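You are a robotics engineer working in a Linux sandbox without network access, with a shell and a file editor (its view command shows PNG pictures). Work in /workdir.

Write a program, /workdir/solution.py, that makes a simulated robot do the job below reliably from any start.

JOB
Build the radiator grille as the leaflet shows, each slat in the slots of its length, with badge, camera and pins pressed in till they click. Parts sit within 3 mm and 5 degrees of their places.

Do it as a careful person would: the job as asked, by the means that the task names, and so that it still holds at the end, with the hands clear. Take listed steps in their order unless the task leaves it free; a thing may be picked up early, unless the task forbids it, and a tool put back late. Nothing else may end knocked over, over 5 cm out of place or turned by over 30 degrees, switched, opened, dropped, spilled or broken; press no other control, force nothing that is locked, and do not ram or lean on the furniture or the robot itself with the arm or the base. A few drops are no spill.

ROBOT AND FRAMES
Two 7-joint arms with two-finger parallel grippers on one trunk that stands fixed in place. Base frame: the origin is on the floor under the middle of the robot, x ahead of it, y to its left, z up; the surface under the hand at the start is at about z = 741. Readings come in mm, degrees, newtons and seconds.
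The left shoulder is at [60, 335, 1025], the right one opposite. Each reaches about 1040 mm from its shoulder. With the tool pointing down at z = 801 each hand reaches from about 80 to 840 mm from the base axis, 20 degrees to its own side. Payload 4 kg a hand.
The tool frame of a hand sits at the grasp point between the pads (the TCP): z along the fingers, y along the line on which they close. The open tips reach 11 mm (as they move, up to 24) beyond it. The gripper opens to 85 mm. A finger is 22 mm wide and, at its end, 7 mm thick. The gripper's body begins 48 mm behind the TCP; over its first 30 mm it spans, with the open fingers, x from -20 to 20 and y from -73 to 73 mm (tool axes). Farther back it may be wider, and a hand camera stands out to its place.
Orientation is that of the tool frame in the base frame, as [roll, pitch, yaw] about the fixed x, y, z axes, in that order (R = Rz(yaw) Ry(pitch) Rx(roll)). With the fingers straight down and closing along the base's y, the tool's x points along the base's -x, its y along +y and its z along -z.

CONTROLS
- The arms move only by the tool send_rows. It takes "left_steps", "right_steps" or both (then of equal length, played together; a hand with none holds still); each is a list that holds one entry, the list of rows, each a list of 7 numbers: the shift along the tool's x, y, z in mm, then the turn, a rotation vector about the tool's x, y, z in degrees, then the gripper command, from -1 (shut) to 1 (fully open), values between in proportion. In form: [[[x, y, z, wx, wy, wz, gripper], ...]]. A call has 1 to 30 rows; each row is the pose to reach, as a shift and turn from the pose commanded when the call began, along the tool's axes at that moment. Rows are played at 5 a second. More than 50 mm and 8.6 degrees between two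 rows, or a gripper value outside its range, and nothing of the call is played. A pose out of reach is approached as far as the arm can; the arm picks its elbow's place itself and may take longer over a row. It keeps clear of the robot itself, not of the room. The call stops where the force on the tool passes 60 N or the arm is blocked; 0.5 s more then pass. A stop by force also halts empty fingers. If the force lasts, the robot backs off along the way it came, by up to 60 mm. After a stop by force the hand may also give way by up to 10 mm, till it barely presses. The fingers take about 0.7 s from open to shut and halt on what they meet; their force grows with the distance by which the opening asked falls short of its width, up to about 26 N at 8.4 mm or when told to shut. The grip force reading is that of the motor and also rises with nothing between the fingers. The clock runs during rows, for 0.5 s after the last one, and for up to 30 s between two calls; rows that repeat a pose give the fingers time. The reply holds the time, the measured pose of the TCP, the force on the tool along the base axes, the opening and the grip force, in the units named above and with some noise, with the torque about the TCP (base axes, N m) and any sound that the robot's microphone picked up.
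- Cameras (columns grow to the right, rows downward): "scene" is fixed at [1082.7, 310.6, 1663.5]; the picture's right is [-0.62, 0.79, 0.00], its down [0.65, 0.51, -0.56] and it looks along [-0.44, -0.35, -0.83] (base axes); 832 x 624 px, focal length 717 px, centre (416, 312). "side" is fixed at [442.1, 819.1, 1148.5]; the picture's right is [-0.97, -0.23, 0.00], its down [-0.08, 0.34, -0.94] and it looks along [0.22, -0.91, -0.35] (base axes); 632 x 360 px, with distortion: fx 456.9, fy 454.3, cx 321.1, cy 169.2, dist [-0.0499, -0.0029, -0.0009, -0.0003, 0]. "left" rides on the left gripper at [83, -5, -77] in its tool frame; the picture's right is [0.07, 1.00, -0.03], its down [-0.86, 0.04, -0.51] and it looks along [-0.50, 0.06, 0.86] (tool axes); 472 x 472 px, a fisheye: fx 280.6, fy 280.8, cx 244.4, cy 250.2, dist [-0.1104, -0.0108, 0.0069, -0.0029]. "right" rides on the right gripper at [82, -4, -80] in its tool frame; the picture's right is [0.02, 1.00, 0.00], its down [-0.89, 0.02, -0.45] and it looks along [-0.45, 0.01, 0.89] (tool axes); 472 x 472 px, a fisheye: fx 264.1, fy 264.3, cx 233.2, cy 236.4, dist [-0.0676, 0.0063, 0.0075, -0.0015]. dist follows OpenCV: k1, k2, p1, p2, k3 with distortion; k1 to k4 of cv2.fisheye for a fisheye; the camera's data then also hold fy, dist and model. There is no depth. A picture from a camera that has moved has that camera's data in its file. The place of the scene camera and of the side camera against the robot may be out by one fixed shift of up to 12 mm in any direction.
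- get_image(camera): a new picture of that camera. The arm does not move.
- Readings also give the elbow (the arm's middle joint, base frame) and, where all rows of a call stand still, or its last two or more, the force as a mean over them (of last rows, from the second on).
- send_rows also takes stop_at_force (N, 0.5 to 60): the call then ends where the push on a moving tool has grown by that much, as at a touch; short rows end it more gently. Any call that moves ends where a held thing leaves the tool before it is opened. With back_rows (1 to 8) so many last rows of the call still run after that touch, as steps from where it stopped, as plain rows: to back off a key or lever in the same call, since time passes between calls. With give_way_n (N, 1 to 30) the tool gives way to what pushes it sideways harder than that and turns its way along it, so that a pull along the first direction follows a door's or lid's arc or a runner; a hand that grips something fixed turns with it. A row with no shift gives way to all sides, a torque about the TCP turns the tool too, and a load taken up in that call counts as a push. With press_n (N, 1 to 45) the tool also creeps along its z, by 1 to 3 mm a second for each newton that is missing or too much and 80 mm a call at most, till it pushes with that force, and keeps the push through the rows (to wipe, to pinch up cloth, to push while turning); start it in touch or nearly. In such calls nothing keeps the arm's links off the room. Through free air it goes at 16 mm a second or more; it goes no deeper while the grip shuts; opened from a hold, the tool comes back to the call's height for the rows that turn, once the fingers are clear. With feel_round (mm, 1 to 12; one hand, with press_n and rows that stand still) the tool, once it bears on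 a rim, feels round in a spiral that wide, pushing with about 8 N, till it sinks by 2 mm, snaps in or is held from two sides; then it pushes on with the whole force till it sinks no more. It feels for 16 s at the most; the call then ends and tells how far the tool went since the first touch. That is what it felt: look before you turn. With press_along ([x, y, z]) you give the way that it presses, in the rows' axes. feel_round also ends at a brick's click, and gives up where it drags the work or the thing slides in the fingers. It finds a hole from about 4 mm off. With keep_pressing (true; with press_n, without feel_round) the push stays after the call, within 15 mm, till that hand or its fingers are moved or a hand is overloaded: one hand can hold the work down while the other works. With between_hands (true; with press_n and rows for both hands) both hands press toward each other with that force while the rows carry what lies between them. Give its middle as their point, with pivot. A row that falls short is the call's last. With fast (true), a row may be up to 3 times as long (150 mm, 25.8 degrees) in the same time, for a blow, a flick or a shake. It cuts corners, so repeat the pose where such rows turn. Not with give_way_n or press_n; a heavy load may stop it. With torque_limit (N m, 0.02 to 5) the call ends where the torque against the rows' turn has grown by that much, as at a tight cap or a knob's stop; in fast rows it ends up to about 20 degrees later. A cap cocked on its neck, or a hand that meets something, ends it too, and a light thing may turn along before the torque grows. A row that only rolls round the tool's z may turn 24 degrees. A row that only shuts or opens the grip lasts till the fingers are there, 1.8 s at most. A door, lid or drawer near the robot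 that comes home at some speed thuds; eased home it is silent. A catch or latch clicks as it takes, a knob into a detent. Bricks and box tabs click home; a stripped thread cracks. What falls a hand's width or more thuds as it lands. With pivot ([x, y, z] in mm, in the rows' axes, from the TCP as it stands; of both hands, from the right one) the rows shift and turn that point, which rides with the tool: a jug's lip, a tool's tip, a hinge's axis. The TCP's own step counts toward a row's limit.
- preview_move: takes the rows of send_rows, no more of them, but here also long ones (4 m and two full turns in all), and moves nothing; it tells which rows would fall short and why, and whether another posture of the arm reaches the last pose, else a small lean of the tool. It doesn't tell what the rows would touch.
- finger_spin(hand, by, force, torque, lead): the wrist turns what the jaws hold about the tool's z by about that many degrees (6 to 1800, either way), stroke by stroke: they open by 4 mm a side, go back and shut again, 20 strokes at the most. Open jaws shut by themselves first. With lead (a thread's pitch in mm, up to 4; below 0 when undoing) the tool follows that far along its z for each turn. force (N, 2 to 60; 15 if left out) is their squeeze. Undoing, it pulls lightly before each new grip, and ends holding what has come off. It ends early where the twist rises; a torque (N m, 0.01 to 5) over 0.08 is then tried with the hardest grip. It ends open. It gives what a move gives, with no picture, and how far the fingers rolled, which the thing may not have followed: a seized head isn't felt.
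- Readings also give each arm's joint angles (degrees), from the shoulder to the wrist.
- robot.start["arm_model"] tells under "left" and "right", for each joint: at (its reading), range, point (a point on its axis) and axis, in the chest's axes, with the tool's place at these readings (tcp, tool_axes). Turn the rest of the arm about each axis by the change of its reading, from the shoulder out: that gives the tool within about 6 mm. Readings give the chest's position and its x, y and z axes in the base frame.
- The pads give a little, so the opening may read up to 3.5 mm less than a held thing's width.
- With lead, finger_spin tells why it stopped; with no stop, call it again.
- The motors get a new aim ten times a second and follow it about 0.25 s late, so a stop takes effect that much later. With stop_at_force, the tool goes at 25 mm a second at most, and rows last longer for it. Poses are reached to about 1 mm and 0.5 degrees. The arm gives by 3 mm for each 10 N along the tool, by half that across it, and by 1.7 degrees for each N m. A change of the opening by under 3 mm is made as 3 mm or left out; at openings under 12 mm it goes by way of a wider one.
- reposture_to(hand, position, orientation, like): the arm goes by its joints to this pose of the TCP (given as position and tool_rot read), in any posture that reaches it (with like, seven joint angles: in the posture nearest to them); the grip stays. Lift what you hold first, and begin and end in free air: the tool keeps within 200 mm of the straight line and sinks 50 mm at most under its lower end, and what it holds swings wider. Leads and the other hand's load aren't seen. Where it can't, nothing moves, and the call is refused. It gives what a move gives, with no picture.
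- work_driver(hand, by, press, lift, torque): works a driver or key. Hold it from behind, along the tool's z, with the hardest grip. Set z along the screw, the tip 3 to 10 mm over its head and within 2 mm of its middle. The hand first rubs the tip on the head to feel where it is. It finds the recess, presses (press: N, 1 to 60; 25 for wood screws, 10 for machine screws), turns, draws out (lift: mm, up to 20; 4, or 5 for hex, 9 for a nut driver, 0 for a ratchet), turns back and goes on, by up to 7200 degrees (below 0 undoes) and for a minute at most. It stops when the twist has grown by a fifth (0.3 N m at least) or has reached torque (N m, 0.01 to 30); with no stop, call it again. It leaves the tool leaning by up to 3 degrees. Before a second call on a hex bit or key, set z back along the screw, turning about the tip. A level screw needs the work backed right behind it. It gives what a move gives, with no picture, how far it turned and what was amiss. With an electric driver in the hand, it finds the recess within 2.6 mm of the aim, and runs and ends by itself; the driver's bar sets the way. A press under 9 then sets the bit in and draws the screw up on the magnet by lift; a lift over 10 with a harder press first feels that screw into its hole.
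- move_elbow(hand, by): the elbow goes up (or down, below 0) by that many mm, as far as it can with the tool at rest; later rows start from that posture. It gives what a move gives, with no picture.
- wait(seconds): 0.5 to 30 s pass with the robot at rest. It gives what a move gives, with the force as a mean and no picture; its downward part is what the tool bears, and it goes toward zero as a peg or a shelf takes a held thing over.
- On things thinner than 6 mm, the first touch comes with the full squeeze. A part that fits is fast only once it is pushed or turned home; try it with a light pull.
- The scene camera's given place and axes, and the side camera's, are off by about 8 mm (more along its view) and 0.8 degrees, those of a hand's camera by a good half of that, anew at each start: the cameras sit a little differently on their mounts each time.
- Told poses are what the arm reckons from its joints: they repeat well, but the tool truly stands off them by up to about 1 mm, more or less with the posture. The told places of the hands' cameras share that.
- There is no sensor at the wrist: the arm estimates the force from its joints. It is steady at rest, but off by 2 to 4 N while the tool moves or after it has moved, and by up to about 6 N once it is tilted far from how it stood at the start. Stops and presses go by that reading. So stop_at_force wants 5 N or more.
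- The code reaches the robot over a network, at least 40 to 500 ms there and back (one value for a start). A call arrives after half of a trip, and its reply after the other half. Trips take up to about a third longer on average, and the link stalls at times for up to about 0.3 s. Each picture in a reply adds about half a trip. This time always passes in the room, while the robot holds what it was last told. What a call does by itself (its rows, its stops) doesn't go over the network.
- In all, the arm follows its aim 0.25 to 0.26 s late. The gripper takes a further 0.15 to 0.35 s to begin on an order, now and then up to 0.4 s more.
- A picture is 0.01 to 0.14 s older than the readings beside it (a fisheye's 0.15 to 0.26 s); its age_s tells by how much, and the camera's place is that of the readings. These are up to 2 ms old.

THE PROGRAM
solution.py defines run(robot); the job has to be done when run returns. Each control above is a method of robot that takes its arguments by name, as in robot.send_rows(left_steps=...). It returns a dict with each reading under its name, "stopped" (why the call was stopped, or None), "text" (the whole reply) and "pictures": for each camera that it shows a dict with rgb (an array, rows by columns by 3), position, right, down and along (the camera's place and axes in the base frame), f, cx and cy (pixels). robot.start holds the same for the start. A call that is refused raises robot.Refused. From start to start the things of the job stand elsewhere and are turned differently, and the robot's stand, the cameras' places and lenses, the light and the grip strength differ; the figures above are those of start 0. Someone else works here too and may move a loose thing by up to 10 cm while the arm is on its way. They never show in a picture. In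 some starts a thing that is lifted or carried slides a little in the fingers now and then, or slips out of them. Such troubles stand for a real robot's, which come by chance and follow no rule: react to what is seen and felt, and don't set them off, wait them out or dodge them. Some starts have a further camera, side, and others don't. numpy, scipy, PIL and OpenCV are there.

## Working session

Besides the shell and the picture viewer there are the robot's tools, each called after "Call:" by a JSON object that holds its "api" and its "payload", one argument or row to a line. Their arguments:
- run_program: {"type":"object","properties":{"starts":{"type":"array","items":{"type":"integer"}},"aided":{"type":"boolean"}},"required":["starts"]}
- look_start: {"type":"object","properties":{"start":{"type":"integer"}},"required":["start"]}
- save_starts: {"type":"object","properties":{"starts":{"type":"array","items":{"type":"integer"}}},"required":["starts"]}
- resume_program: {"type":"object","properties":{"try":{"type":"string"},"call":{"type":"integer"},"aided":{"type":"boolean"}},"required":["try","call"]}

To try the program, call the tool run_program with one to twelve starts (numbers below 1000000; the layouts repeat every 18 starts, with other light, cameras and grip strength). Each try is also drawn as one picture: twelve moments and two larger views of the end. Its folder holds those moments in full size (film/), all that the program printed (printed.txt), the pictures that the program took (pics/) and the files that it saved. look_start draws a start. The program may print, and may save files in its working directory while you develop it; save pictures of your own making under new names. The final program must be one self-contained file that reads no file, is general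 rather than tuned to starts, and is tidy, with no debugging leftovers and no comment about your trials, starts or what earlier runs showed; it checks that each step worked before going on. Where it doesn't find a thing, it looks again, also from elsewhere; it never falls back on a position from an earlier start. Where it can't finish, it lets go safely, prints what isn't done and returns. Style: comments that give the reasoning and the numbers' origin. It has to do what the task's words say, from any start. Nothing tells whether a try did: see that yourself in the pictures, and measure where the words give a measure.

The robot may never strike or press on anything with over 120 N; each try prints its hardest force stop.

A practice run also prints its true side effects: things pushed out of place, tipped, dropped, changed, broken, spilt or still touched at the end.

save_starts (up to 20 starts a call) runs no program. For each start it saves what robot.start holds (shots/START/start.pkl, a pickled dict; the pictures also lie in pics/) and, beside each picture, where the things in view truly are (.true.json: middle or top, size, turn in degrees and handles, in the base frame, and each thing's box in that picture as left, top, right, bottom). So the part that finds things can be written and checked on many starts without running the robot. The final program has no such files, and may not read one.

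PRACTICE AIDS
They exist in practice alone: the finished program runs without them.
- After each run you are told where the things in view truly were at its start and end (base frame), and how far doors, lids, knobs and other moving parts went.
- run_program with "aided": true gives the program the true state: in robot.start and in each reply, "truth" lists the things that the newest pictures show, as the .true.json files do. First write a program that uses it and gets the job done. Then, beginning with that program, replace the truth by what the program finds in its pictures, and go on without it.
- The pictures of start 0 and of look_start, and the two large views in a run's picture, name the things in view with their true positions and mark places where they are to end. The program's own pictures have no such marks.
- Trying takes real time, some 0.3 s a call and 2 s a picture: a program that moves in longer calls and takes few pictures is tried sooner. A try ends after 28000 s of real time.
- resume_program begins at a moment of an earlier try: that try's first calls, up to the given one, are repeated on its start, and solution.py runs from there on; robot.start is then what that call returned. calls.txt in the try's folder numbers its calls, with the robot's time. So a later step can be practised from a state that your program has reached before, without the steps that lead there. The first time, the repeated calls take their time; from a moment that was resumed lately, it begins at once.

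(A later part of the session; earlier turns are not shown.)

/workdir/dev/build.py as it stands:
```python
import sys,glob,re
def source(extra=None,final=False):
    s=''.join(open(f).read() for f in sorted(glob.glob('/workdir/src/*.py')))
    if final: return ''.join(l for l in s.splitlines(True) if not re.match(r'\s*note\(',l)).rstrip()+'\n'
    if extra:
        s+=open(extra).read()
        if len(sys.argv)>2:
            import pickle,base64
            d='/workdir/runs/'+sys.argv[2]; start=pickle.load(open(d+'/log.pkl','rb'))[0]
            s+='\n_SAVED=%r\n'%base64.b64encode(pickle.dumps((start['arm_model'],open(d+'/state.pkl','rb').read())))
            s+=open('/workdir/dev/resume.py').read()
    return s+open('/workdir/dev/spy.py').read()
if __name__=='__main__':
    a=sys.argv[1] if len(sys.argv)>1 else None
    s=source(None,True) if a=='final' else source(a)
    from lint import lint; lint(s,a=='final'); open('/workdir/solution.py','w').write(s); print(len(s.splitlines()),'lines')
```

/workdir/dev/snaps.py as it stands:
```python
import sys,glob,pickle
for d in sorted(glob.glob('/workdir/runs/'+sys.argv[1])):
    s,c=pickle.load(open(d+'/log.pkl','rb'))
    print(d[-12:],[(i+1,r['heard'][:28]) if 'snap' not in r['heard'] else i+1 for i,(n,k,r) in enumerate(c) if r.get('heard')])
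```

```bash
cd /workdir; cp -r src /tmp/src_038; python dev/snaps.py '038*'; for d in runs/038*; do echo == $d; grep "PRINT" $d/notes.txt | cut -c1-150; done; grep PULL runs/038_start251/notes.txt | cut -c1-150;  grep -c PULL runs/038*/notes.txt; cat dev/stats.py; cat dev/spy.py
```

```text
038_start234 [321, 352, 378, 398, 431, 458, 477]
038_start236 [308, 329, 350, 372, 393, 415, 436]
038_start238 [361, 382, 403, 432, 451, 485, 511]
038_start241 [315, 346, 372, 399, 425, 445, 478]
038_start244 [326, 347, 368, 390, 411, 440, 459]
038_start247 [384, 415, 446, 473, 504, 536, 562]
038_start249 [306, 327, 348, 370, 391, 421, 440]
038_start251 [381, 407, 433, 460, 486, 506, 532]
038_start269 [388, 414, 440, 467, 493, 513, 541]
== runs/038_start234
== runs/038_start236
== runs/038_start238
[291] PRINT surround: it slipped out of the fingers; trying again.
== runs/038_start241
== runs/038_start244
[255] PRINT shortest slat: no hand reaches both the part and its seat; trying again.
[258] PRINT shortest slat: no hand reaches both the part and its seat; trying again.
== runs/038_start247
[157] PRINT long slat: it slipped out of the fingers.
[243] PRINT short slat: it slipped out of the fingers.
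== runs/038_start249
== runs/038_start251
== runs/038_start269
[87] PRINT centre bar: the fingers didn't shut on the part; trying again.
[92] PRINT centre bar: the part has been moved; trying again.
[286] PULL -0.23 30.22 [([0.2, -0.4, 0.2], [0.0, 1.0, 1.0]), ([-0.1, -0.3, -0.3], [-2.0, -2.0, -0.0])]
[287] PULL 15.01 30.22 [([-15.0, 0.7, 0.6], [5.0, -0.0, 1.0]), ([-15.3, 1.3, 0.1], [2.0, -2.0, -2.0])]
[288] PULL 16.67 30.22 [([-16.6, 1.5, 1.3], [26.0, -5.0, -7.0]), ([-16.7, 0.9, 0.8], [23.0, -1.0, -9.0])]
[289] PULL 16.87 30.22 [([-16.8, 1.6, 1.4], [28.0, -5.0, -8.0]), ([-16.9, 0.9, 0.9], [25.0, -1.0, -8.0])]
[290] PULL 16.97 30.22 [([-16.9, 1.5, 1.4], [28.0, -5.0, -8.0]), ([-17.0, 0.9, 0.9], [25.0, -1.0, -8.0])]
[291] PULL 17.16 30.22 [([-17.1, 1.5, 1.4], [27.0, -5.0, -8.0]), ([-17.2, 0.9, 1.0], [25.0, -1.0, -8.0])]
[292] PULL 17.37 30.22 [([-17.3, 1.6, 1.3], [28.0, -5.0, -8.0]), ([-17.4, 1.3, 1.0], [25.0, -1.0, -8.0])]
[293] PULL 17.47 30.22 [([-17.4, 1.6, 1.3], [28.0, -5.0, -8.0]), ([-17.6, 1.3, 1.1], [25.0, -1.0, -8.0])]
[294] PULL 17.67 30.22 [([-17.6, 1.6, 1.3], [27.0, -4.0, -6.0]), ([-17.7, 1.3, 1.0], [25.0, -1.0, -8.0])]
[295] PULL 17.77 30.22 [([-17.7, 1.6, 1.3], [27.0, -4.0, -6.0]), ([-17.9, 1.4, 1.0], [25.0, -1.0, -8.0])]
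[296] PULL 17.87 30.22 [([-17.8, 1.6, 1.0], [27.0, -4.0, -6.0]), ([-17.9, 1.4, 1.0], [25.0, -1.0, -8.0])]
[297] PULL 17.85 30.22 [([-17.8, 1.4, 2.0], [27.0, -4.0, -6.0]), ([-18.4, 1.2, 1.8], [25.0, -1.0, -8.0])]
[298] PULL 18.05 30.22 [([-18.0, 1.4, 2.4], [27.0, -4.0, -5.0]), ([-18.6, 1.2, 2.1], [24.0, -2.0, -6.0])]
[299] PULL 18.36 30.22 [([-18.3, 1.5, 2.7], [26.0, -4.0, -5.0]), ([-18.9, 1.2, 2.3], [23.0, -2.0, -5.0])]
[300] PULL 35.01 30.22 [([-35.0, 2.7, 0.2], [-1.0, -0.0, 1.0]), ([-34.9, 2.6, 0.2], [-2.0, -2.0, -2.0])]
runs/038_start234/notes.txt:0
runs/038_start236/notes.txt:0
runs/038_start238/notes.txt:0
runs/038_start241/notes.txt:0
runs/038_start244/notes.txt:0
runs/038_start247/notes.txt:0
runs/038_start249/notes.txt:0
runs/038_start251/notes.txt:15
runs/038_start269/notes.txt:10
import sys,glob,re,collections,numpy as np
np.set_printoptions(suppress=True,precision=2,linewidth=170)
D=collections.defaultdict(list)
num=lambda s:[float(x) for x in re.findall(r'-?\d+\.?\d*',s)]
for pat in sys.argv[1].split(','):
  for f in sorted(glob.glob('/workdir/runs/'+pat+'/notes.txt')):
    kind=''; run=f.split('/')[-2]
    for l in open(f):
        m=re.match(r'\[(\d+)\] (\S+) (.*)',l)
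        if not m: continue
        c,tag,rest=m.groups(); w=f'{run}@{c}'; rest=rest.split("('")[0]
        if tag=='SIGHT': kind=re.split(' left| right',rest)[0].split()[-1]; D['SIGHT',kind].append((num(rest)[1:],w))
        elif tag in('INSERT','FELT','PUSHED','PROBE','fit','OVER'): D[tag,kind].append((num(rest),w))
        elif tag=='SEATED?': D[tag,rest.split(' <')[0].split()[-1]].append((num(rest),w))
        elif tag=='grip': n=num(rest); D[tag,kind].append(([n[0]-n[1],*n[2:]],w))
        elif tag=='INSPECT': D[tag,kind].append((num(rest)[-1:],w))
        elif tag=='HOLD': n=num(rest); D[tag,kind].append(([n[1],n[4],n[5],n[7],n[10]],w))
        elif tag=='PRESS': n=num(rest); D[tag,kind].append((n[:4],w))
        elif tag=='SUR': D[tag,''].append((num(rest)[-1:],w))
for k in sorted(D):
    if len(sys.argv)>2 and k[0] not in sys.argv[2:]: continue
    A=np.array([a for a,_ in D[k]])
    print(*k,len(A),'min',A.min(0),'med',np.median(A,0),'max',A.max(0))
    if 'all' in sys.argv: print('   ',' '.join(f'{a[-1]:.1f}' for a,_ in sorted(D[k],key=lambda e:e[0][-1])))
    if 'ends' in sys.argv: s=sorted(D[k],key=lambda e:e[0][-1]); print('   ',[(e[0][-1],e[1]) for e in s[:3]+s[-2:]])


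# ---- development harness (not part of the final program) ----
import pickle as _pickle, traceback as _tb, time as _time
_F = None
_CALLS = []
def note(*a):
    global _F
    if _F is None: _F = open('notes.txt', 'w')
    f = lambda v: (np.round(v, 2).tolist() if isinstance(v, (np.ndarray, float, np.floating)) else
                   f'<{np.round(v.p, 2).tolist()} {v.yaw:.2f}>' if isinstance(v, Frame) else v)
    print(f"[{len(_CALLS)}]", " ".join(map(str, map(f, a))).replace("np.float64", ""), file=_F, flush=True)
class _Spy:
    def __init__(s, robot):
        s._r = robot; s.start = robot.start; s.Refused = robot.Refused; s.truth = robot.start.get('truth')
    def __getattr__(s, name):
        def call(**kw):
            try: r = getattr(s._r, name)(**kw)
            except s._r.Refused as e:
                _CALLS.append((name, kw, {'refused': str(e)})); note('REFUSED', name, e); raise
            k = dict(r); k['pictures'] = {c: {a: b for a, b in p.items() if a != 'rgb'} for c, p in (r.get('pictures') or {}).items()}
            _CALLS.append((name, kw, k))
            if r.get('truth') and name == 'get_image': s.truth = r['truth']
            ex = {a: b for a, b in r.items() if a not in s.start and 'allow' not in a and 'mean force' not in a and a not in ('taken', 'truth')}
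            ex = {a: b for a, b in ex.items() if not a.startswith('stopped in') and a != 'stops so far'}
            if ex or r.get('stopped'): note('  reply', (r.get('stopped') or '').split(';')[0].replace('the force on the tool changed by as much as was asked', 'touch'), ex or '')
            return r
        return call
_ROBOT = []
def tr(p, kind=''):
    T = _ROBOT[0].truth or [] if _ROBOT else []
    if isinstance(T, dict): T = T['things']
    T = [t for t in T if kind in t['name']]
    if T:
        t = min(T, key=lambda t: norm(np.array(t['centre']) - p)); return t['name'], t['centre'], t['yaw'], t['tilt'], t['foot_top_z'][0]
_STATES = {}
def checkpoint(job):
    sc = job.scene; F = lambda f: f and (f.p, f.R); T = lambda ts: [(t.kind, F(t.place), t.rest, t.likeness, t.width) for t in ts]
    _STATES[len(_CALLS)] = dict(things=T(sc.things), surround=F(sc.surround), filled=[s.filled for s in job.seats], opening={h.name: h.opening for h in job.hands})
    if 'grey' not in _STATES: _STATES['grey'] = np.packbits(np.abs(sc.chart.layer(8)[GREY]) > .4)
    _pickle.dump(dict(table=sc.table, S=sc.scale, rough=F(sc.base), racks=[F(r) for r in sc.racks], base={h.name: F(h.base) for h in job.hands}, corr={h.name: F(h.correction) for h in job.hands}, at=_STATES), open('state.pkl', 'wb'))
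    return 'CHECKPOINT %d' % sum(s.filled for s in job.seats)
def racks_of(st):
    if 'racks' in st: return [Frame(*f) for f in st['racks']]
    so = [Frame(*f) for k, f, *_ in st['sockets']]
    return [Frame(np.mean([s.p for s in g], 0), so[0].R).at_height(st['table']) for g in (so[:5], so[5:])]
def verdict(job):
    """end pictures for judging"""
    if job.scene.base is None: return
    for h in job.hands:
        h.look_from(h.base([-45, 70 * h.side, 215]), h.base.yaw, 15)
        h.look_from(h.base([-260, 60 * h.side, 130]), h.base.yaw, 55); h.park()
    return 'END'
_run = run
def run(robot):
    t = _time.process_time()
    _ROBOT[:] = [_Spy(robot)]
    try: _run(_ROBOT[0])
    except Exception: note(_tb.format_exc()); print('CRASH', _tb.format_exc()[-120:])
    finally:
        note('cpu', _time.process_time() - t)
        if not hasattr(robot, 'replay_marker') or robot.replay_marker is not True:
            _pickle.dump((dict(robot.start, pictures={}), _CALLS), open('log.pkl', 'wb'))
import builtins as _b
def print(*a, **k):
    """keeps the tool's reply short"""
    if k or str(a[0]).startswith(('CRASH', 'Not fitted', 'The grille', 'Stopping')): _b.print(*a, **k)
    else: note('PRINT', *a)
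```

View /workdir/runs/038_start247/film.png

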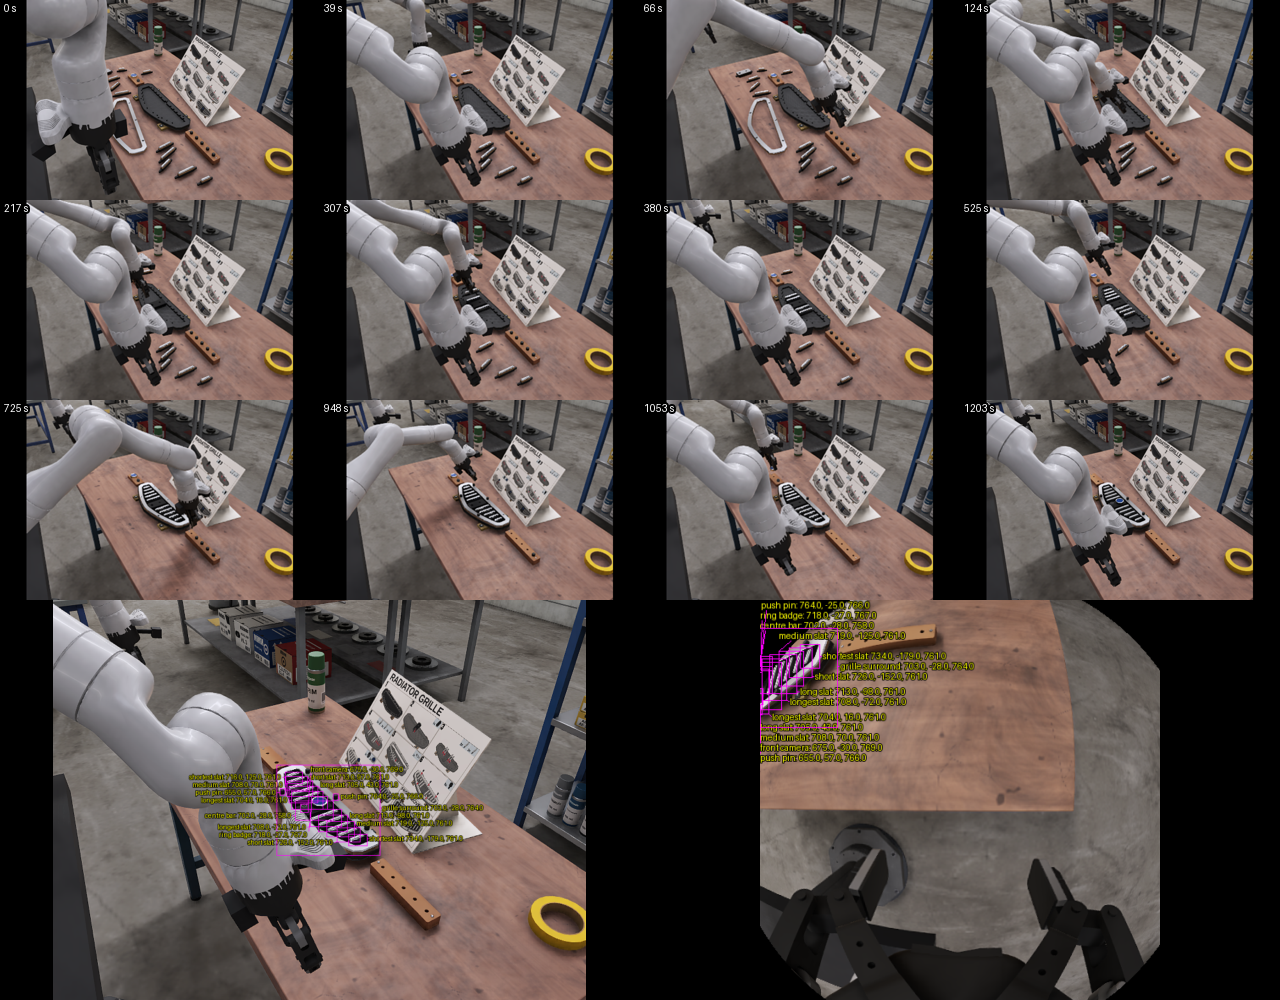

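```bash
cd /workdir && python dev/build.py final && awk 'length>100' solution.py && sed -n 1,125p solution.py && cat src/30_view.py | grep -v "^\s*note("
```

```text
unused: ['CREASE', '__call__', '__mul__', 'run']
1962 lines
"""Builds the radiator grille: centre bar, ten slats, surround, five pins, badge and camera.

1. Each hand's camera is calibrated on the table's grain, which also gives the table's height.
2. Pictures from above are merged into a chart, on which base, racks and loose parts are found.
3. Seat by seat, in the leaflet's order, a hand looks closely at the seat and at its part, takes
   the part, sets it in by feel, presses it home, and checks the result by sight, touch or sound.
4. A part that has been moved or has fallen is searched for, fetched, stood up and fitted anew.

Lengths are in mm, angles in degrees and forces in N. The robot's figures come from its data
sheet, the parts' shapes from close pictures; places, heights and the parts' size are measured
anew each time. A picture's tones are judged against the bare table in the same picture, so that
light and colour cast drop out.
"""

import collections
import functools
import itertools
import math

import cv2
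import numpy as np
from scipy.optimize import least_squares
from scipy.spatial.transform import Rotation

UP = np.array([0.0, 0.0, 1.0])


class Failed(Exception):
    """A step that didn't work out; the text says which."""


class Dropped(Failed):
    """A part has left the fingers on its way."""


# ----------------------------------------------------------------------------------------------
# Frames
# ----------------------------------------------------------------------------------------------

class Frame:
    """A rigid pose: origin p and axes R (columns) in its parent's frame."""

    def __init__(self, p, R=np.eye(3)):
        self.p, self.R = np.array(p, float), np.array(R, float)

    def __call__(self, points):
        return np.asarray(points, float) @ self.R.T + self.p

    def __mul__(self, other):
        return Frame(self(other.p), self.R @ other.R)

    def inverse(self):
        return Frame(-self.p @ self.R, self.R.T)

    def local(self, points):
        return (np.asarray(points, float) - self.p) @ self.R

    def moved(self, shift):
        return Frame(self.p + shift, self.R)

    def at_height(self, z):
        return Frame([self.p[0], self.p[1], z], self.R)

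    @property
    def yaw(self):
        return math.degrees(math.atan2(self.R[1, 0], self.R[0, 0]))


def turn(yaw, lean=0.0, roll=0.0):
    """Axes that are rolled about x, then have their x raised by lean, then are turned about z."""
    return Rotation.from_euler("ZYX", [yaw, -lean, roll], degrees=True).as_matrix()


# At yaw 0 and lean 0 the fingers point down, close along y, and the camera is on the far side.
# That is half a turn from the rest pose, where the last joint is close to its end. Leaning swings
# the fingertips away from the robot, which adds reach and lifts the camera clear of the leaflet.
FINGERS_DOWN = np.diag([1.0, -1.0, -1.0])


def tool_axes(yaw, lean, roll=0.0):
    return turn(yaw, lean, roll) @ FINGERS_DOWN


def tool_angles(R):
    return Rotation.from_matrix(R @ FINGERS_DOWN).as_euler("ZYX", degrees=True) * [1, -1, 1]


def wrap(angle, period=360.0):
    return (angle + period / 2) % period - period / 2


def norm(v):
    return np.linalg.norm(v, axis=-1)


def unit(v):
    return v / (norm(v)[..., None] + 1e-12)


def crosses_box(eye, points, low, high):
    """Whether the sight lines from eye to the points pass through an axis-parallel box."""
    step = np.where(np.abs(points - eye) < 1e-9, 1e-9, points - eye)
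    a, b = (np.asarray(low) - eye) / step, (np.asarray(high) - eye) / step
    enter, leave = np.minimum(a, b).max(-1), np.maximum(a, b).min(-1)
    return (enter < leave) & (enter < 1) & (leave > 0)


# ----------------------------------------------------------------------------------------------
# Hands
# ----------------------------------------------------------------------------------------------

OPEN = 85.0          # widest opening
PAD_HALF = 11.0      # half a finger's width
TIP = 24.0           # the shut fingertips beyond the TCP
FINGER = 13.0        # a finger's thickness just behind its thin tip
WRIST = 310.0        # from the TCP back to the wrist joint (arm_model)
REACH = (275, 716)   # shoulder to wrist with the elbow bent between 140 and 25 degrees
EYE = (82, 0, -80)   # the hand camera in the tool's frame
TOUCH = 10.0         # a push that stands clear of the force estimate's 2 to 4 N of error
CREEP = 0.3          # pushed up, the arm yields about its shoulder: outward too, by this share
CRUISE = 880.0       # at this height the fingers pass 50 mm or more over the work
BACK_LINE = 720.0    # on the robot's side of this x the hand is clear of the leaflet and the can
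ROW_MM, ROW_DEGREES, ROWS = 45.0, 8.0, 30   # within the limits of send_rows


# ----------------------------------------------------------------------------------------------
# Pictures
# ----------------------------------------------------------------------------------------------

def sample(image, uv):
    """The image's values at these pixel places (any shape by 2)."""
    flat = np.asarray(uv, np.float32).reshape(-1, 2)
    count = len(flat)
    # cv2.remap takes no map with a side of more than 32767, so the list is folded.
    flat = np.pad(flat, ((0, 1024 - count % 1024), (0, 0))).reshape(-1, 1024, 2)
    values = cv2.remap(image, flat, None, cv2.INTER_LINEAR, borderMode=cv2.BORDER_REPLICATE)
    return values.reshape(-1)[:count].reshape(np.shape(uv)[:-1])


def blur(image, sigma):
    return cv2.GaussianBlur(image, (0, 0), sigma)


def disc(radius):
    return cv2.getStructuringElement(cv2.MORPH_ELLIPSE, (2 * int(radius) + 1,) * 2)


def level_grid(area, z, pitch):
    """Points on a level plane; area is (x from, x to, y from, y to), rows run along x."""
    x, y = np.meshgrid(np.arange(area[0], area[1], pitch), np.arange(area[2], area[3], pitch),
                       indexing="ij")
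    return np.stack([x, y, np.full(x.shape, z)], -1).astype(float)


class View:
    """A picture of a hand's fisheye camera, with where it was taken from."""

    RIM = math.radians(52)     # the picture turns black a little beyond this angle

    def __init__(self, picture, hand):
        axes = np.array([picture["right"], picture["down"], picture["along"]], float).T
        self.told = Frame(picture["position"], Rotation.from_matrix(axes).as_matrix())
        self.hand, self.tool, self.gap = hand, hand.pose, hand.gap
        self.focal = np.array([picture["f"], picture["fy"]])
        self.centre = np.array([picture["cx"], picture["cy"]]) - 0.5
        self.bend = np.poly1d([*picture["dist"][3::-1], 1.0])
        self.rgb = np.asarray(picture["rgb"])
        rgb = self.rgb.astype(np.float32)
        self.grey = rgb.mean(-1)
        # Wood has far more red than blue; the black and the chrome parts have about as much.
        self.warmth = (rgb[..., 0] - rgb[..., 2]) / (rgb[..., 0] + rgb[..., 2] + 20)
        self.toned = None

    @property
    def camera(self):
        return self.told * self.hand.correction

    def project(self, points):
        """Pixel places by OpenCV's fisheye model, whose curve folds back far outside the rim."""
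        q = self.camera.local(points)
        angle = np.minimum(np.arctan2(norm(q[..., :2]), q[..., 2]), 1.3)
        radius = angle * self.bend(angle ** 2)
        return unit(q[..., :2]) * radius[..., None] * self.focal + self.centre

    def sees(self, points):
        """Which points are inside the picture and not behind the hand's own fingers."""
        points = np.asarray(points, float)
        uv = self.project(points)
        seen = ((uv > 2) & (uv < np.array(self.grey.shape[::-1]) - 3)).all(-1)
        seen &= unit(self.camera.local(points))[..., 2] > math.cos(self.RIM)
        eye, local = self.tool.local(self.camera.p), self.tool.local(points[seen])
        half = self.gap / 2
        tip = tip_length(self.gap) + 2
        hidden = crosses_box(eye, local, [-21, -80, -200], [21, 80, tip - 36])    # the knuckles
        for flip in ([1, 1, 1], [1, -1, 1]):
            hidden |= crosses_box(eye * flip, local * flip, [-PAD_HALF - 1, half - 1, -40],
                                  [PAD_HALF + 1, half + FINGER + 2, tip])
        seen[seen] = ~hidden
        return seen

    def wood(self, table):
        """The bare table's grey value and warmth in this picture."""
        x, y = self.camera.p[:2]
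        points = level_grid((max(x - 250, 420), x + 250, y - 250, y + 250), table, 6)
        uv = self.project(points[self.sees(points)])
        grey, warmth = sample(self.grey, uv), sample(self.warmth, uv)
        warm = warmth > 0.6 * np.percentile(warmth, 90)
        return np.median(grey[warm]), np.median(warmth[warm])

    def tones(self, table):
        """How much each pixel looks black, like chrome, like either, or blue (0 to 255)."""
        if self.toned is None:
            level, warm = self.wood(table)
            shade, warmth = blur(self.grey, 0.6) / level, blur(self.warmth, 0.7)
            # The ramps rise about midway between a part's value and that of the wood.
            plain = np.clip((0.72 - warmth / warm) / 0.3, 0, 1)
            # Shadows are dark too, but stay warm: only the fringe of what is plain counts as black.
            black = np.clip((1.2 - shade * (1 + warmth / warm)) / 0.4, 0, 1)
            black *= cv2.dilate(np.maximum(plain, shade < 0.25) * black, disc(2))
            chrome = plain * np.clip((shade - 0.35) / 0.3, 0, 1)
            blue = np.clip(-warmth / 0.08, 0, 1)
            self.toned = np.uint8(255 * np.array([black, chrome, np.maximum(plain, black), blue]))
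        return self.toned


# ----------------------------------------------------------------------------------------------
# Calibration: the wood's grain has to lie at the same place from wherever the hand looks at it
# ----------------------------------------------------------------------------------------------

def grain(view, points, pitch):
    """The table's fine pattern on a level grid, and a mask of where bare table is seen."""
    level, warm = view.wood(points[0, 0, 2])
    uv = view.project(points)
    grey = sample(blur(view.grey, 0.45 * pitch), uv)
    bare = view.sees(points) & (unit(view.camera.p - points)[..., 2] > 0.6)
    bare &= (sample(blur(view.warmth, 1), uv) > 0.55 * warm) & (grey > 0.45 * level)
    bare = cv2.erode(bare.astype(np.float32), disc(4 / pitch))
    fine, coarse = (blur(np.log(grey + 4) * bare, s) / (blur(bare, s) + 1e-4) for s in (1.1, 4))
    # The grain has a few percent of contrast; a shadow's edge is not to count for more.
    return np.clip(fine - coarse, -0.04, 0.04) * bare, bare


def match_patch(window, patch):
    """A patch's shift from the window's middle and a matrix that weighs it, or None."""
    score = cv2.matchTemplate(window, patch, cv2.TM_CCOEFF_NORMED).astype(float)
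    u, v = np.unravel_index(score.argmax(), score.shape)
    if score[u, v] < 0.55 or not (0 < u < len(score) - 1 and 0 < v < len(score) - 1):
        return None
    s = score[u - 1:u + 2, v - 1:v + 2]
    slope = np.array([s[2, 1] - s[0, 1], s[1, 2] - s[1, 0]]) / 2
    cross = (s[0, 2] + s[2, 0] - s[0, 0] - s[2, 2]) / 4
    sharp = np.array([[2 * s[1, 1] - s[0, 1] - s[2, 1], cross],
                      [cross, 2 * s[1, 1] - s[1, 0] - s[1, 2]]])
    if np.linalg.eigvalsh(sharp)[0] < 0.004:       # plain stripes don't fix a place
        return None
    shift = np.array([u, v]) - len(score) // 2 + np.clip(np.linalg.solve(sharp, slope), -1, 1)
    return shift, np.linalg.cholesky(sharp / (1.05 - s[1, 1])).T


def match_grain(views, points, pitch, half, search):
    """Pairs of sight lines (camera axes) that meet the same spot of the table."""
    grains, cameras = [grain(v, points, pitch) for v in views], [v.camera for v in views]
    pairs, wide = [], half + search
    for r in range(wide, points.shape[0] - wide, 3 * half // 2):
        for c in range(wide, points.shape[1] - wide, 3 * half // 2):
            patch = np.s_[r - half:r + half + 1, c - half:c + half + 1]
            window = np.s_[r - wide:r + wide + 1, c - wide:c + wide + 1]
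            seeing = [i for i, (_, bare) in enumerate(grains) if bare[patch].mean() > 0.8]
            for i, j in itertools.combinations(seeing, 2):
                found = match_patch(grains[j][0][window], grains[i][0][patch])
                if found:
                    there = points[r, c] + [*found[0] * pitch, 0]
                    pairs.append((i, j, cameras[i].local(points[r, c]), cameras[j].local(there),
                                  found[1]))
    if len(pairs) < 60:
        raise Failed("too little of the table's grain is seen to calibrate a camera")
    return [np.array(column) for column in zip(*pairs)]


def calibrate(hand, views, table):
    """Sets the hand's camera correction and returns the table's height."""
    told_p, told_R = np.array([v.told.p for v in views]), np.array([v.told.R for v in views])
    middle = told_p[:, 1].mean()
    # The unknowns: the camera's shift, its turn in hundredths of a radian, the table's height.
    x = np.array([0, 0, 0, 0, 0, 0, table], float)
    # Coarse to fine: grid pitch in mm, half a patch and the search in cells, outlier scale.
    for pitch, half, search, scale in ((2, 14, 12, 1.5), (1.2, 16, 5, 0.4), (0.9, 20, 3, 0.25)):
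        points = level_grid((380, 900, middle - 330, middle + 330), x[6], pitch)
        first, second, ray_a, ray_b, weight = match_grain(views, points, pitch, half, search)

        def mismatch(x):
            axes = told_R @ Rotation.from_rotvec(x[3:6] / 100).as_matrix()
            eyes, spots = told_p + told_R @ x[:3], []
            for index, ray in ((first, ray_a), (second, ray_b)):
                ray = np.einsum("nij,nj->ni", axes[index], ray)
                length = (x[6] - eyes[index, 2]) / ray[:, 2]
                spots.append(eyes[index, :2] + ray[:, :2] * length[:, None])
            return np.einsum("nij,nj->ni", weight, spots[0] - spots[1]).ravel()

        for loss in ("soft_l1", "cauchy"):
            x = least_squares(mismatch, x, loss=loss, f_scale=scale).x
        hand.correction = Frame(x[:3], Rotation.from_rotvec(x[3:6] / 100).as_matrix())
    return x[6]
```

```bash
cd /workdir && cat src/40_shapes.py | grep -v "^\s*note("; sed -n 60,200p src/45_parts.py
```

```text
# ----------------------------------------------------------------------------------------------
# Shapes, and fitting their edges to pictures
# ----------------------------------------------------------------------------------------------

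# How an edge shows: as a dark body's outline, as a top face over a darker wall, as the border of
# a chrome face, or round a dark spot in a light face.
OUTLINE, CREASE, SHINE, SPOT = range(4)
# How a body looks from above, in the order of View.tones.
BLACK, CHROME, GREY, BLUE = range(4)


def mirrored(half):
    """A closed anticlockwise outline from its left half, given from far to near."""
    return np.array([*half, *[(x, -y) for x, y in half[::-1] if y]], float)


def box(near, far, half_width):
    return mirrored([(far, half_width), (near, half_width)])


def circle(radius, x=0.0, y=0.0, step=15):
    angles = np.radians(np.arange(0, 360, step))
    return radius * np.stack([np.cos(angles), np.sin(angles)], -1) + [x, y]


def lifted(outline, z):
    return np.column_stack([outline, np.full(len(outline), z)]).astype(float)


def rim(outline, z, face=UP, spacing=2.0):
    """Samples of a level edge: place, direction, the level face's normal, the wall's normal."""
    samples, corners = [], lifted(outline, z)
    for a, b in zip(corners, np.roll(corners, -1, 0)):
        count, along = max(1, round(norm(b - a) / spacing)), unit(b - a)
        samples += [(a + (b - a) * (k + 1) / (count + 1), along, face, np.cross(along, UP))
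                    for k in range(count)]
    return np.array(samples)


class Prism:
    """A convex outline drawn up between two heights."""

    def __init__(self, outline, low, high, tone=BLACK):
        self.outline, self.low, self.high, self.tone = outline, low, high, tone
        self.corners = np.vstack([lifted(outline, low), lifted(outline, high)])
        corners = lifted(outline, 0)
        self.walls = np.cross(unit(np.roll(corners, -1, 0) - corners), UP)
        self.normals = np.vstack([self.walls, UP, -UP])
        self.offsets = np.array([*(self.walls * corners).sum(1), high, -low])

    def edges(self):
        upright = [((*corner, z), UP, self.walls[i - 1], self.walls[i])
                   for i, corner in enumerate(self.outline)
                   for z in np.arange(self.low + 1, self.high - 0.5, 1.5)]
        return np.vstack([rim(self.outline, self.high), rim(self.outline, self.low, -UP), upright])

    def entry(self, eye, points):
        """Where the sight lines enter it, as a share of the way to the points; inf if they miss."""
        slope = (points - eye) @ self.normals.T
        share = (self.offsets - self.normals @ eye) / np.where(np.abs(slope) < 1e-9, 1e-9, slope)
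        enter = np.where(slope < 0, share, 0).max(-1)
        return np.where(enter < np.where(slope < 0, np.inf, share).min(-1), enter, np.inf)


class Shape:
    """A part at scale 1: its bodies, and the edges that show in pictures."""

    def __init__(self, *bodies, outline=(), crease=(), shine=(), spot=()):
        self.bodies = bodies
        outline = [*outline, *(body.edges() for body in bodies if body.tone in (BLACK, GREY))]
        groups = [(kind, edges) for kind, group in enumerate((outline, crease, shine, spot))
                  for edges in group]
        self.edges = np.vstack([edges for _, edges in groups])
        self.kinds = np.concatenate([np.full(len(edges), kind) for kind, edges in groups])

    def on_black(self):
        """The same without its outline, which doesn't show against the base."""
        return Shape(shine=[self.edges[self.kinds == SHINE]], spot=[self.edges[self.kinds == SPOT]])

    def entry(self, eye, points, tones=(BLACK, CHROME, GREY, BLUE)):
        entries = [body.entry(eye, points) for body in self.bodies if body.tone in tones]
        return np.min([np.full(len(points), np.inf), *entries], 0)

    def showing(self, eye):
        """The edges seen from this eye: place, direction, the way from light to dark, kind."""
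        place, along, first, second = self.edges.transpose(1, 0, 2)
        sight = unit(eye - place)
        a, b = (first * sight).sum(1), (second * sight).sum(1)
        across = unit(np.cross(along, sight))
        outward = np.where((self.kinds == OUTLINE)[:, None], first + second, second)
        across *= np.sign((across * outward).sum(1))[:, None]
        shown = np.choose(self.kinds, [a * b < 0, (a > 0.3) & (b > 0.08), a > 0.3, a > 0.3])
        free = shown & (self.kinds == OUTLINE)
        inside = place[free] - across[free]
        shown[free] = np.isinf(self.entry(eye, place[free] + across[free])) & (
            self.entry(eye, inside, (BLACK, GREY)) <= self.entry(eye, inside, (CHROME,)))
        across[self.kinds == OUTLINE] *= -1
        return place[shown], along[shown], across[shown], self.kinds[shown]


def find_edges(view, shape, pose, scale, reach, hiders):
    """Looks up to reach mm across each edge for its step in brightness.

    A row holds the shape's point, where it is seen, the way across, a pixel's size and a weight.
    """
    eye = view.camera.p
    local, along, across, kinds = shape.showing(pose.local(eye) / scale)
    place, along, across = pose(local * scale), along @ pose.R.T, across @ pose.R.T
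    seen = view.sees(place)
    for other, frame in hiders:
        for aside in (-1.5, 1.5):
            points = frame.local(place[seen] + aside * across[seen]) / scale
            seen[seen] = other.entry(frame.local(eye) / scale, points) > 1
    local, place, along, across, kinds = (a[seen] for a in (local, place, along, across, kinds))
    if not len(place):
        return np.zeros((0, 11))
    pixel = norm(place - eye) / view.focal[0]
    count = math.ceil(2 * reach / np.median(pixel)) + 1
    steps = np.arange(-count - 3, count + 4) / 2
    uv = view.project(place)
    du, dv = (view.project(place + way * pixel[:, None]) - uv for way in (across, along))
    # Three lines of half-pixel steps across the edge, a pixel apart, are averaged.
    uv = (uv[:, None, None] + du[:, None, None] * steps[:, None, None]
          + dv[:, None, None] * [[-1], [0], [1]])
    grey, red, blue = (sample(np.float32(image), uv).mean(-1)
                       for image in (view.grey, view.rgb[..., 0], view.rgb[..., 2]))
    ruddy = 2 * red - blue         # higher for wood than for grey or black
    sheen = blue - 0.45 * red      # about zero for both wood and black
    profile = np.choose(kinds[:, None], [ruddy, grey, sheen, grey])
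    fall = cv2.filter2D(profile, -1, np.array([[1, 2, 2, 0, -2, -2, -1]]) / 4)[:, 3:-3]
    rows = np.arange(len(fall))
    # Of two like steps the nearer one is taken; then its true peak is climbed and interpolated.
    best = (fall * (1 - 0.5 * np.linspace(-1, 1, fall.shape[1]) ** 2))[:, 1:-1].argmax(1) + 1
    for _ in range(2):
        uphill = np.argmax([fall[rows, best + k] for k in (-1, 0, 1)], 0) - 1
        best = np.clip(best + uphill, 1, 2 * count - 1)
    before, peak, after = (fall[rows, best + k] for k in (-1, 0, 1))
    vertex = np.clip((after - before) / (2 * (2 * peak - before - after) + 1e-6), -1, 1)
    found = place + across * ((best - count + vertex) / 2 * pixel)[:, None]
    # A step counts fully once its dark side is a quarter darker and it stands out of the grain.
    clear = np.clip(peak / (0.25 * np.abs(profile[rows, best]) + 3), 0, 1) ** 2
    clear *= peak >= np.maximum(before, after)
    return np.column_stack([local, found, across, pixel, clear])


class Fit:
    """A shape's pose (and scale) that lays its edges on those in the pictures.

    doubt tells how far the guess may be off: x, y, z in mm and turns about them in degrees, in
    the guess's own axes, then the scale in percent. hiders are (shape, pose) pairs in the way.
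    resting is the shape's pose within the fitted frame, for a part that has fallen over.
    score is the share of the edges that are found within about a pixel of their places: well over
    a half for the right shape, and up to a third by chance.
    """

    def __init__(self, views, shape, guess, scale, doubt, reaches=(4, 2, 1), hiders=(),
                 resting=Frame([0, 0, 0])):
        doubt = np.maximum(np.pad(np.array(doubt, float), (0, 7 - len(doubt))), 1e-3)
        doubt[3:] *= [*[math.radians(1)] * 3, 0.01]
        self.pose, self.scale, x = guess, scale, np.zeros(7)
        for reach in reaches:
            pose = self.pose * Frame(resting.p * self.scale, resting.R)
            found = np.vstack([find_edges(view, shape, pose, self.scale, reach, hiders)
                               for view in views])
            local, seen = resting(found[:, :3]), guess.local(found[:, 3:6])
            across = found[:, 6:9] @ guess.R
            pixel, clear = found[:, 9], found[:, 10]
            # Gauss-Newton steps that heed outliers less and less.
            for tolerance in np.geomspace(reach, reach / 4, 8):
                arm = Rotation.from_rotvec(x[3:6]).apply(local * scale * (1 + x[6]))
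                miss = ((arm + x[:3] - seen) * across).sum(1)
                slopes = np.column_stack([across, np.cross(arm, across), (arm * across).sum(1)])
                outlying = (miss / np.maximum(tolerance, pixel / 2)) ** 2
                weight = clear / pixel ** 2 / (1 + outlying) / 2
                matrix = slopes.T @ (slopes * weight[:, None]) + np.diag(doubt ** -2)
                x -= np.linalg.solve(matrix, slopes.T @ (weight * miss) + x / doubt ** 2)
            self.pose = guess * Frame(x[:3], Rotation.from_rotvec(x[3:6]).as_matrix())
            self.scale = scale * (1 + x[6])
        agrees = clear * (np.abs(miss) < np.maximum(0.7, 1.2 * pixel))
        self.score = agrees.sum() / (len(found) + 2)


def best_fit(fits):
    return max(fits, key=lambda fit: fit.score, default=None)


# A loose part's origin is under its middle, at its lowest point.
SHAPES = {name: slat_shape(length) for name, length in SLAT_LENGTHS.items()} | {
    "centre bar": Shape(Prism(BAR_BODY, 0, BAR_TOP, GREY), Prism(box(0, 50.5, 8.2), 2, 9),
                        Prism(box(-50.5, 0, 4.5), 2, 9),
                        spot=[hole(x, 0, radius, BAR_TOP) for x, radius in BAR_HOLES.values()]),
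    "pin": Shape(Prism(circle(6), 18, 28), Prism(circle(2.5, step=30), 0, 18)),
    "camera": Shape(Prism(circle(8), 10, 22, GREY), Prism(circle(3, step=30), 0, 10, GREY),
                    spot=[hole(0, 0, 5.1, 22)]),
    "badge": Shape(Prism(circle(18), 10, 17, CHROME), Prism(circle(15), 17, 18, BLUE),
                   Prism(circle(3, step=30), 0, 10, CHROME),
                   shine=[rim(circle(17.7), 11, -UP)], spot=[hole(0, 0, 15.6, 17.5)]),
}
CRESTS = {name: 23.0 for name in SLAT_LENGTHS} | {"centre bar": BAR_TOP}     # heights by touch
ROUND = ("pin", "camera", "badge")               # a head on a stem, pressed in till it clicks
# The ways in which a part can come to rest on the table, as lean and roll.
UPRIGHT, ON_HEAD = (0, 0), (0, 180)
RESTS = {name: [UPRIGHT, (0, 90)] for name in SLAT_LENGTHS} | {
    "centre bar": [UPRIGHT, (0, 90), (0, -90)], "pin": [UPRIGHT, (-90, 0), ON_HEAD],
    "camera": [UPRIGHT, (-70, 0), (-90, 0), ON_HEAD],
    "badge": [UPRIGHT, (-34, 0), (-90, 0), ON_HEAD]}
# How each is held: its width, the height of the fingers' lowest corner, and how far ahead of the
# part's middle the fingertips' middle is.
GRIPS = {name: (10.3, 6, 0) for name in SLAT_LENGTHS} | {
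    "centre bar": (40.5, 5, 0), "surround": (18.6, 2.5, 26),
    "pin": (11.8, 18, 4), "camera": (16, 11, 3), "badge": (36.2, 11, 6)}


class Seat:
    """A place in the grille, in base coordinates, and the kind of part that belongs there.

    The part is brought in from the gate, beside the base, since what falls between the slats
    can hardly be got out again.
    """

    def __init__(self, kind, *place):
        self.kind, self.place, self.filled = kind, np.array(place, float), False
        x, y, _ = place
        edge = np.interp(-abs(y), -BASE_OUTLINE[2:8, 1], BASE_OUTLINE[2:8, 0])
        reach = SHAPES[kind].edges[:, 0, 0].max() if kind in SHAPES else 0
        self.gate = np.array([edge - max(reach + 5, 40), y, 0])


def stem(kind):
    """The length of a round part's stem."""
    return SHAPES[kind].bodies[0].low


def tallness(kind):
    return max(body.high for body in SHAPES[kind].bodies)


def girth(kind):
    """The most that the fingers span when they hold a part across its length."""
    return 23.0 if kind in SLAT_LENGTHS else GRIPS[kind][0]


def leaflet_steps():
    """The leaflet's order: bar, slats from the middle outward, surround, pins, badge and camera."""
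    return [Seat("centre bar", BAR_X, 0, SLOT_FLOOR),
            *(Seat(kind, -length / 2, side * y, SLOT_FLOOR)
              for kind, (y, length) in zip(SLAT_LENGTHS, SLOTS) for side in (1, -1)),
            Seat("surround", SURROUND_X, 0, SURROUND_FOOT),
            *(Seat("pin", x, y, SURROUND_FOOT + SURROUND_TOP - stem("pin")) for x, y in PIN_HOLES),
            *(Seat(kind, BAR_X + x, 0, SLOT_FLOOR + BAR_TOP - stem(kind))
              for kind, (x, _) in BAR_HOLES.items())]
```

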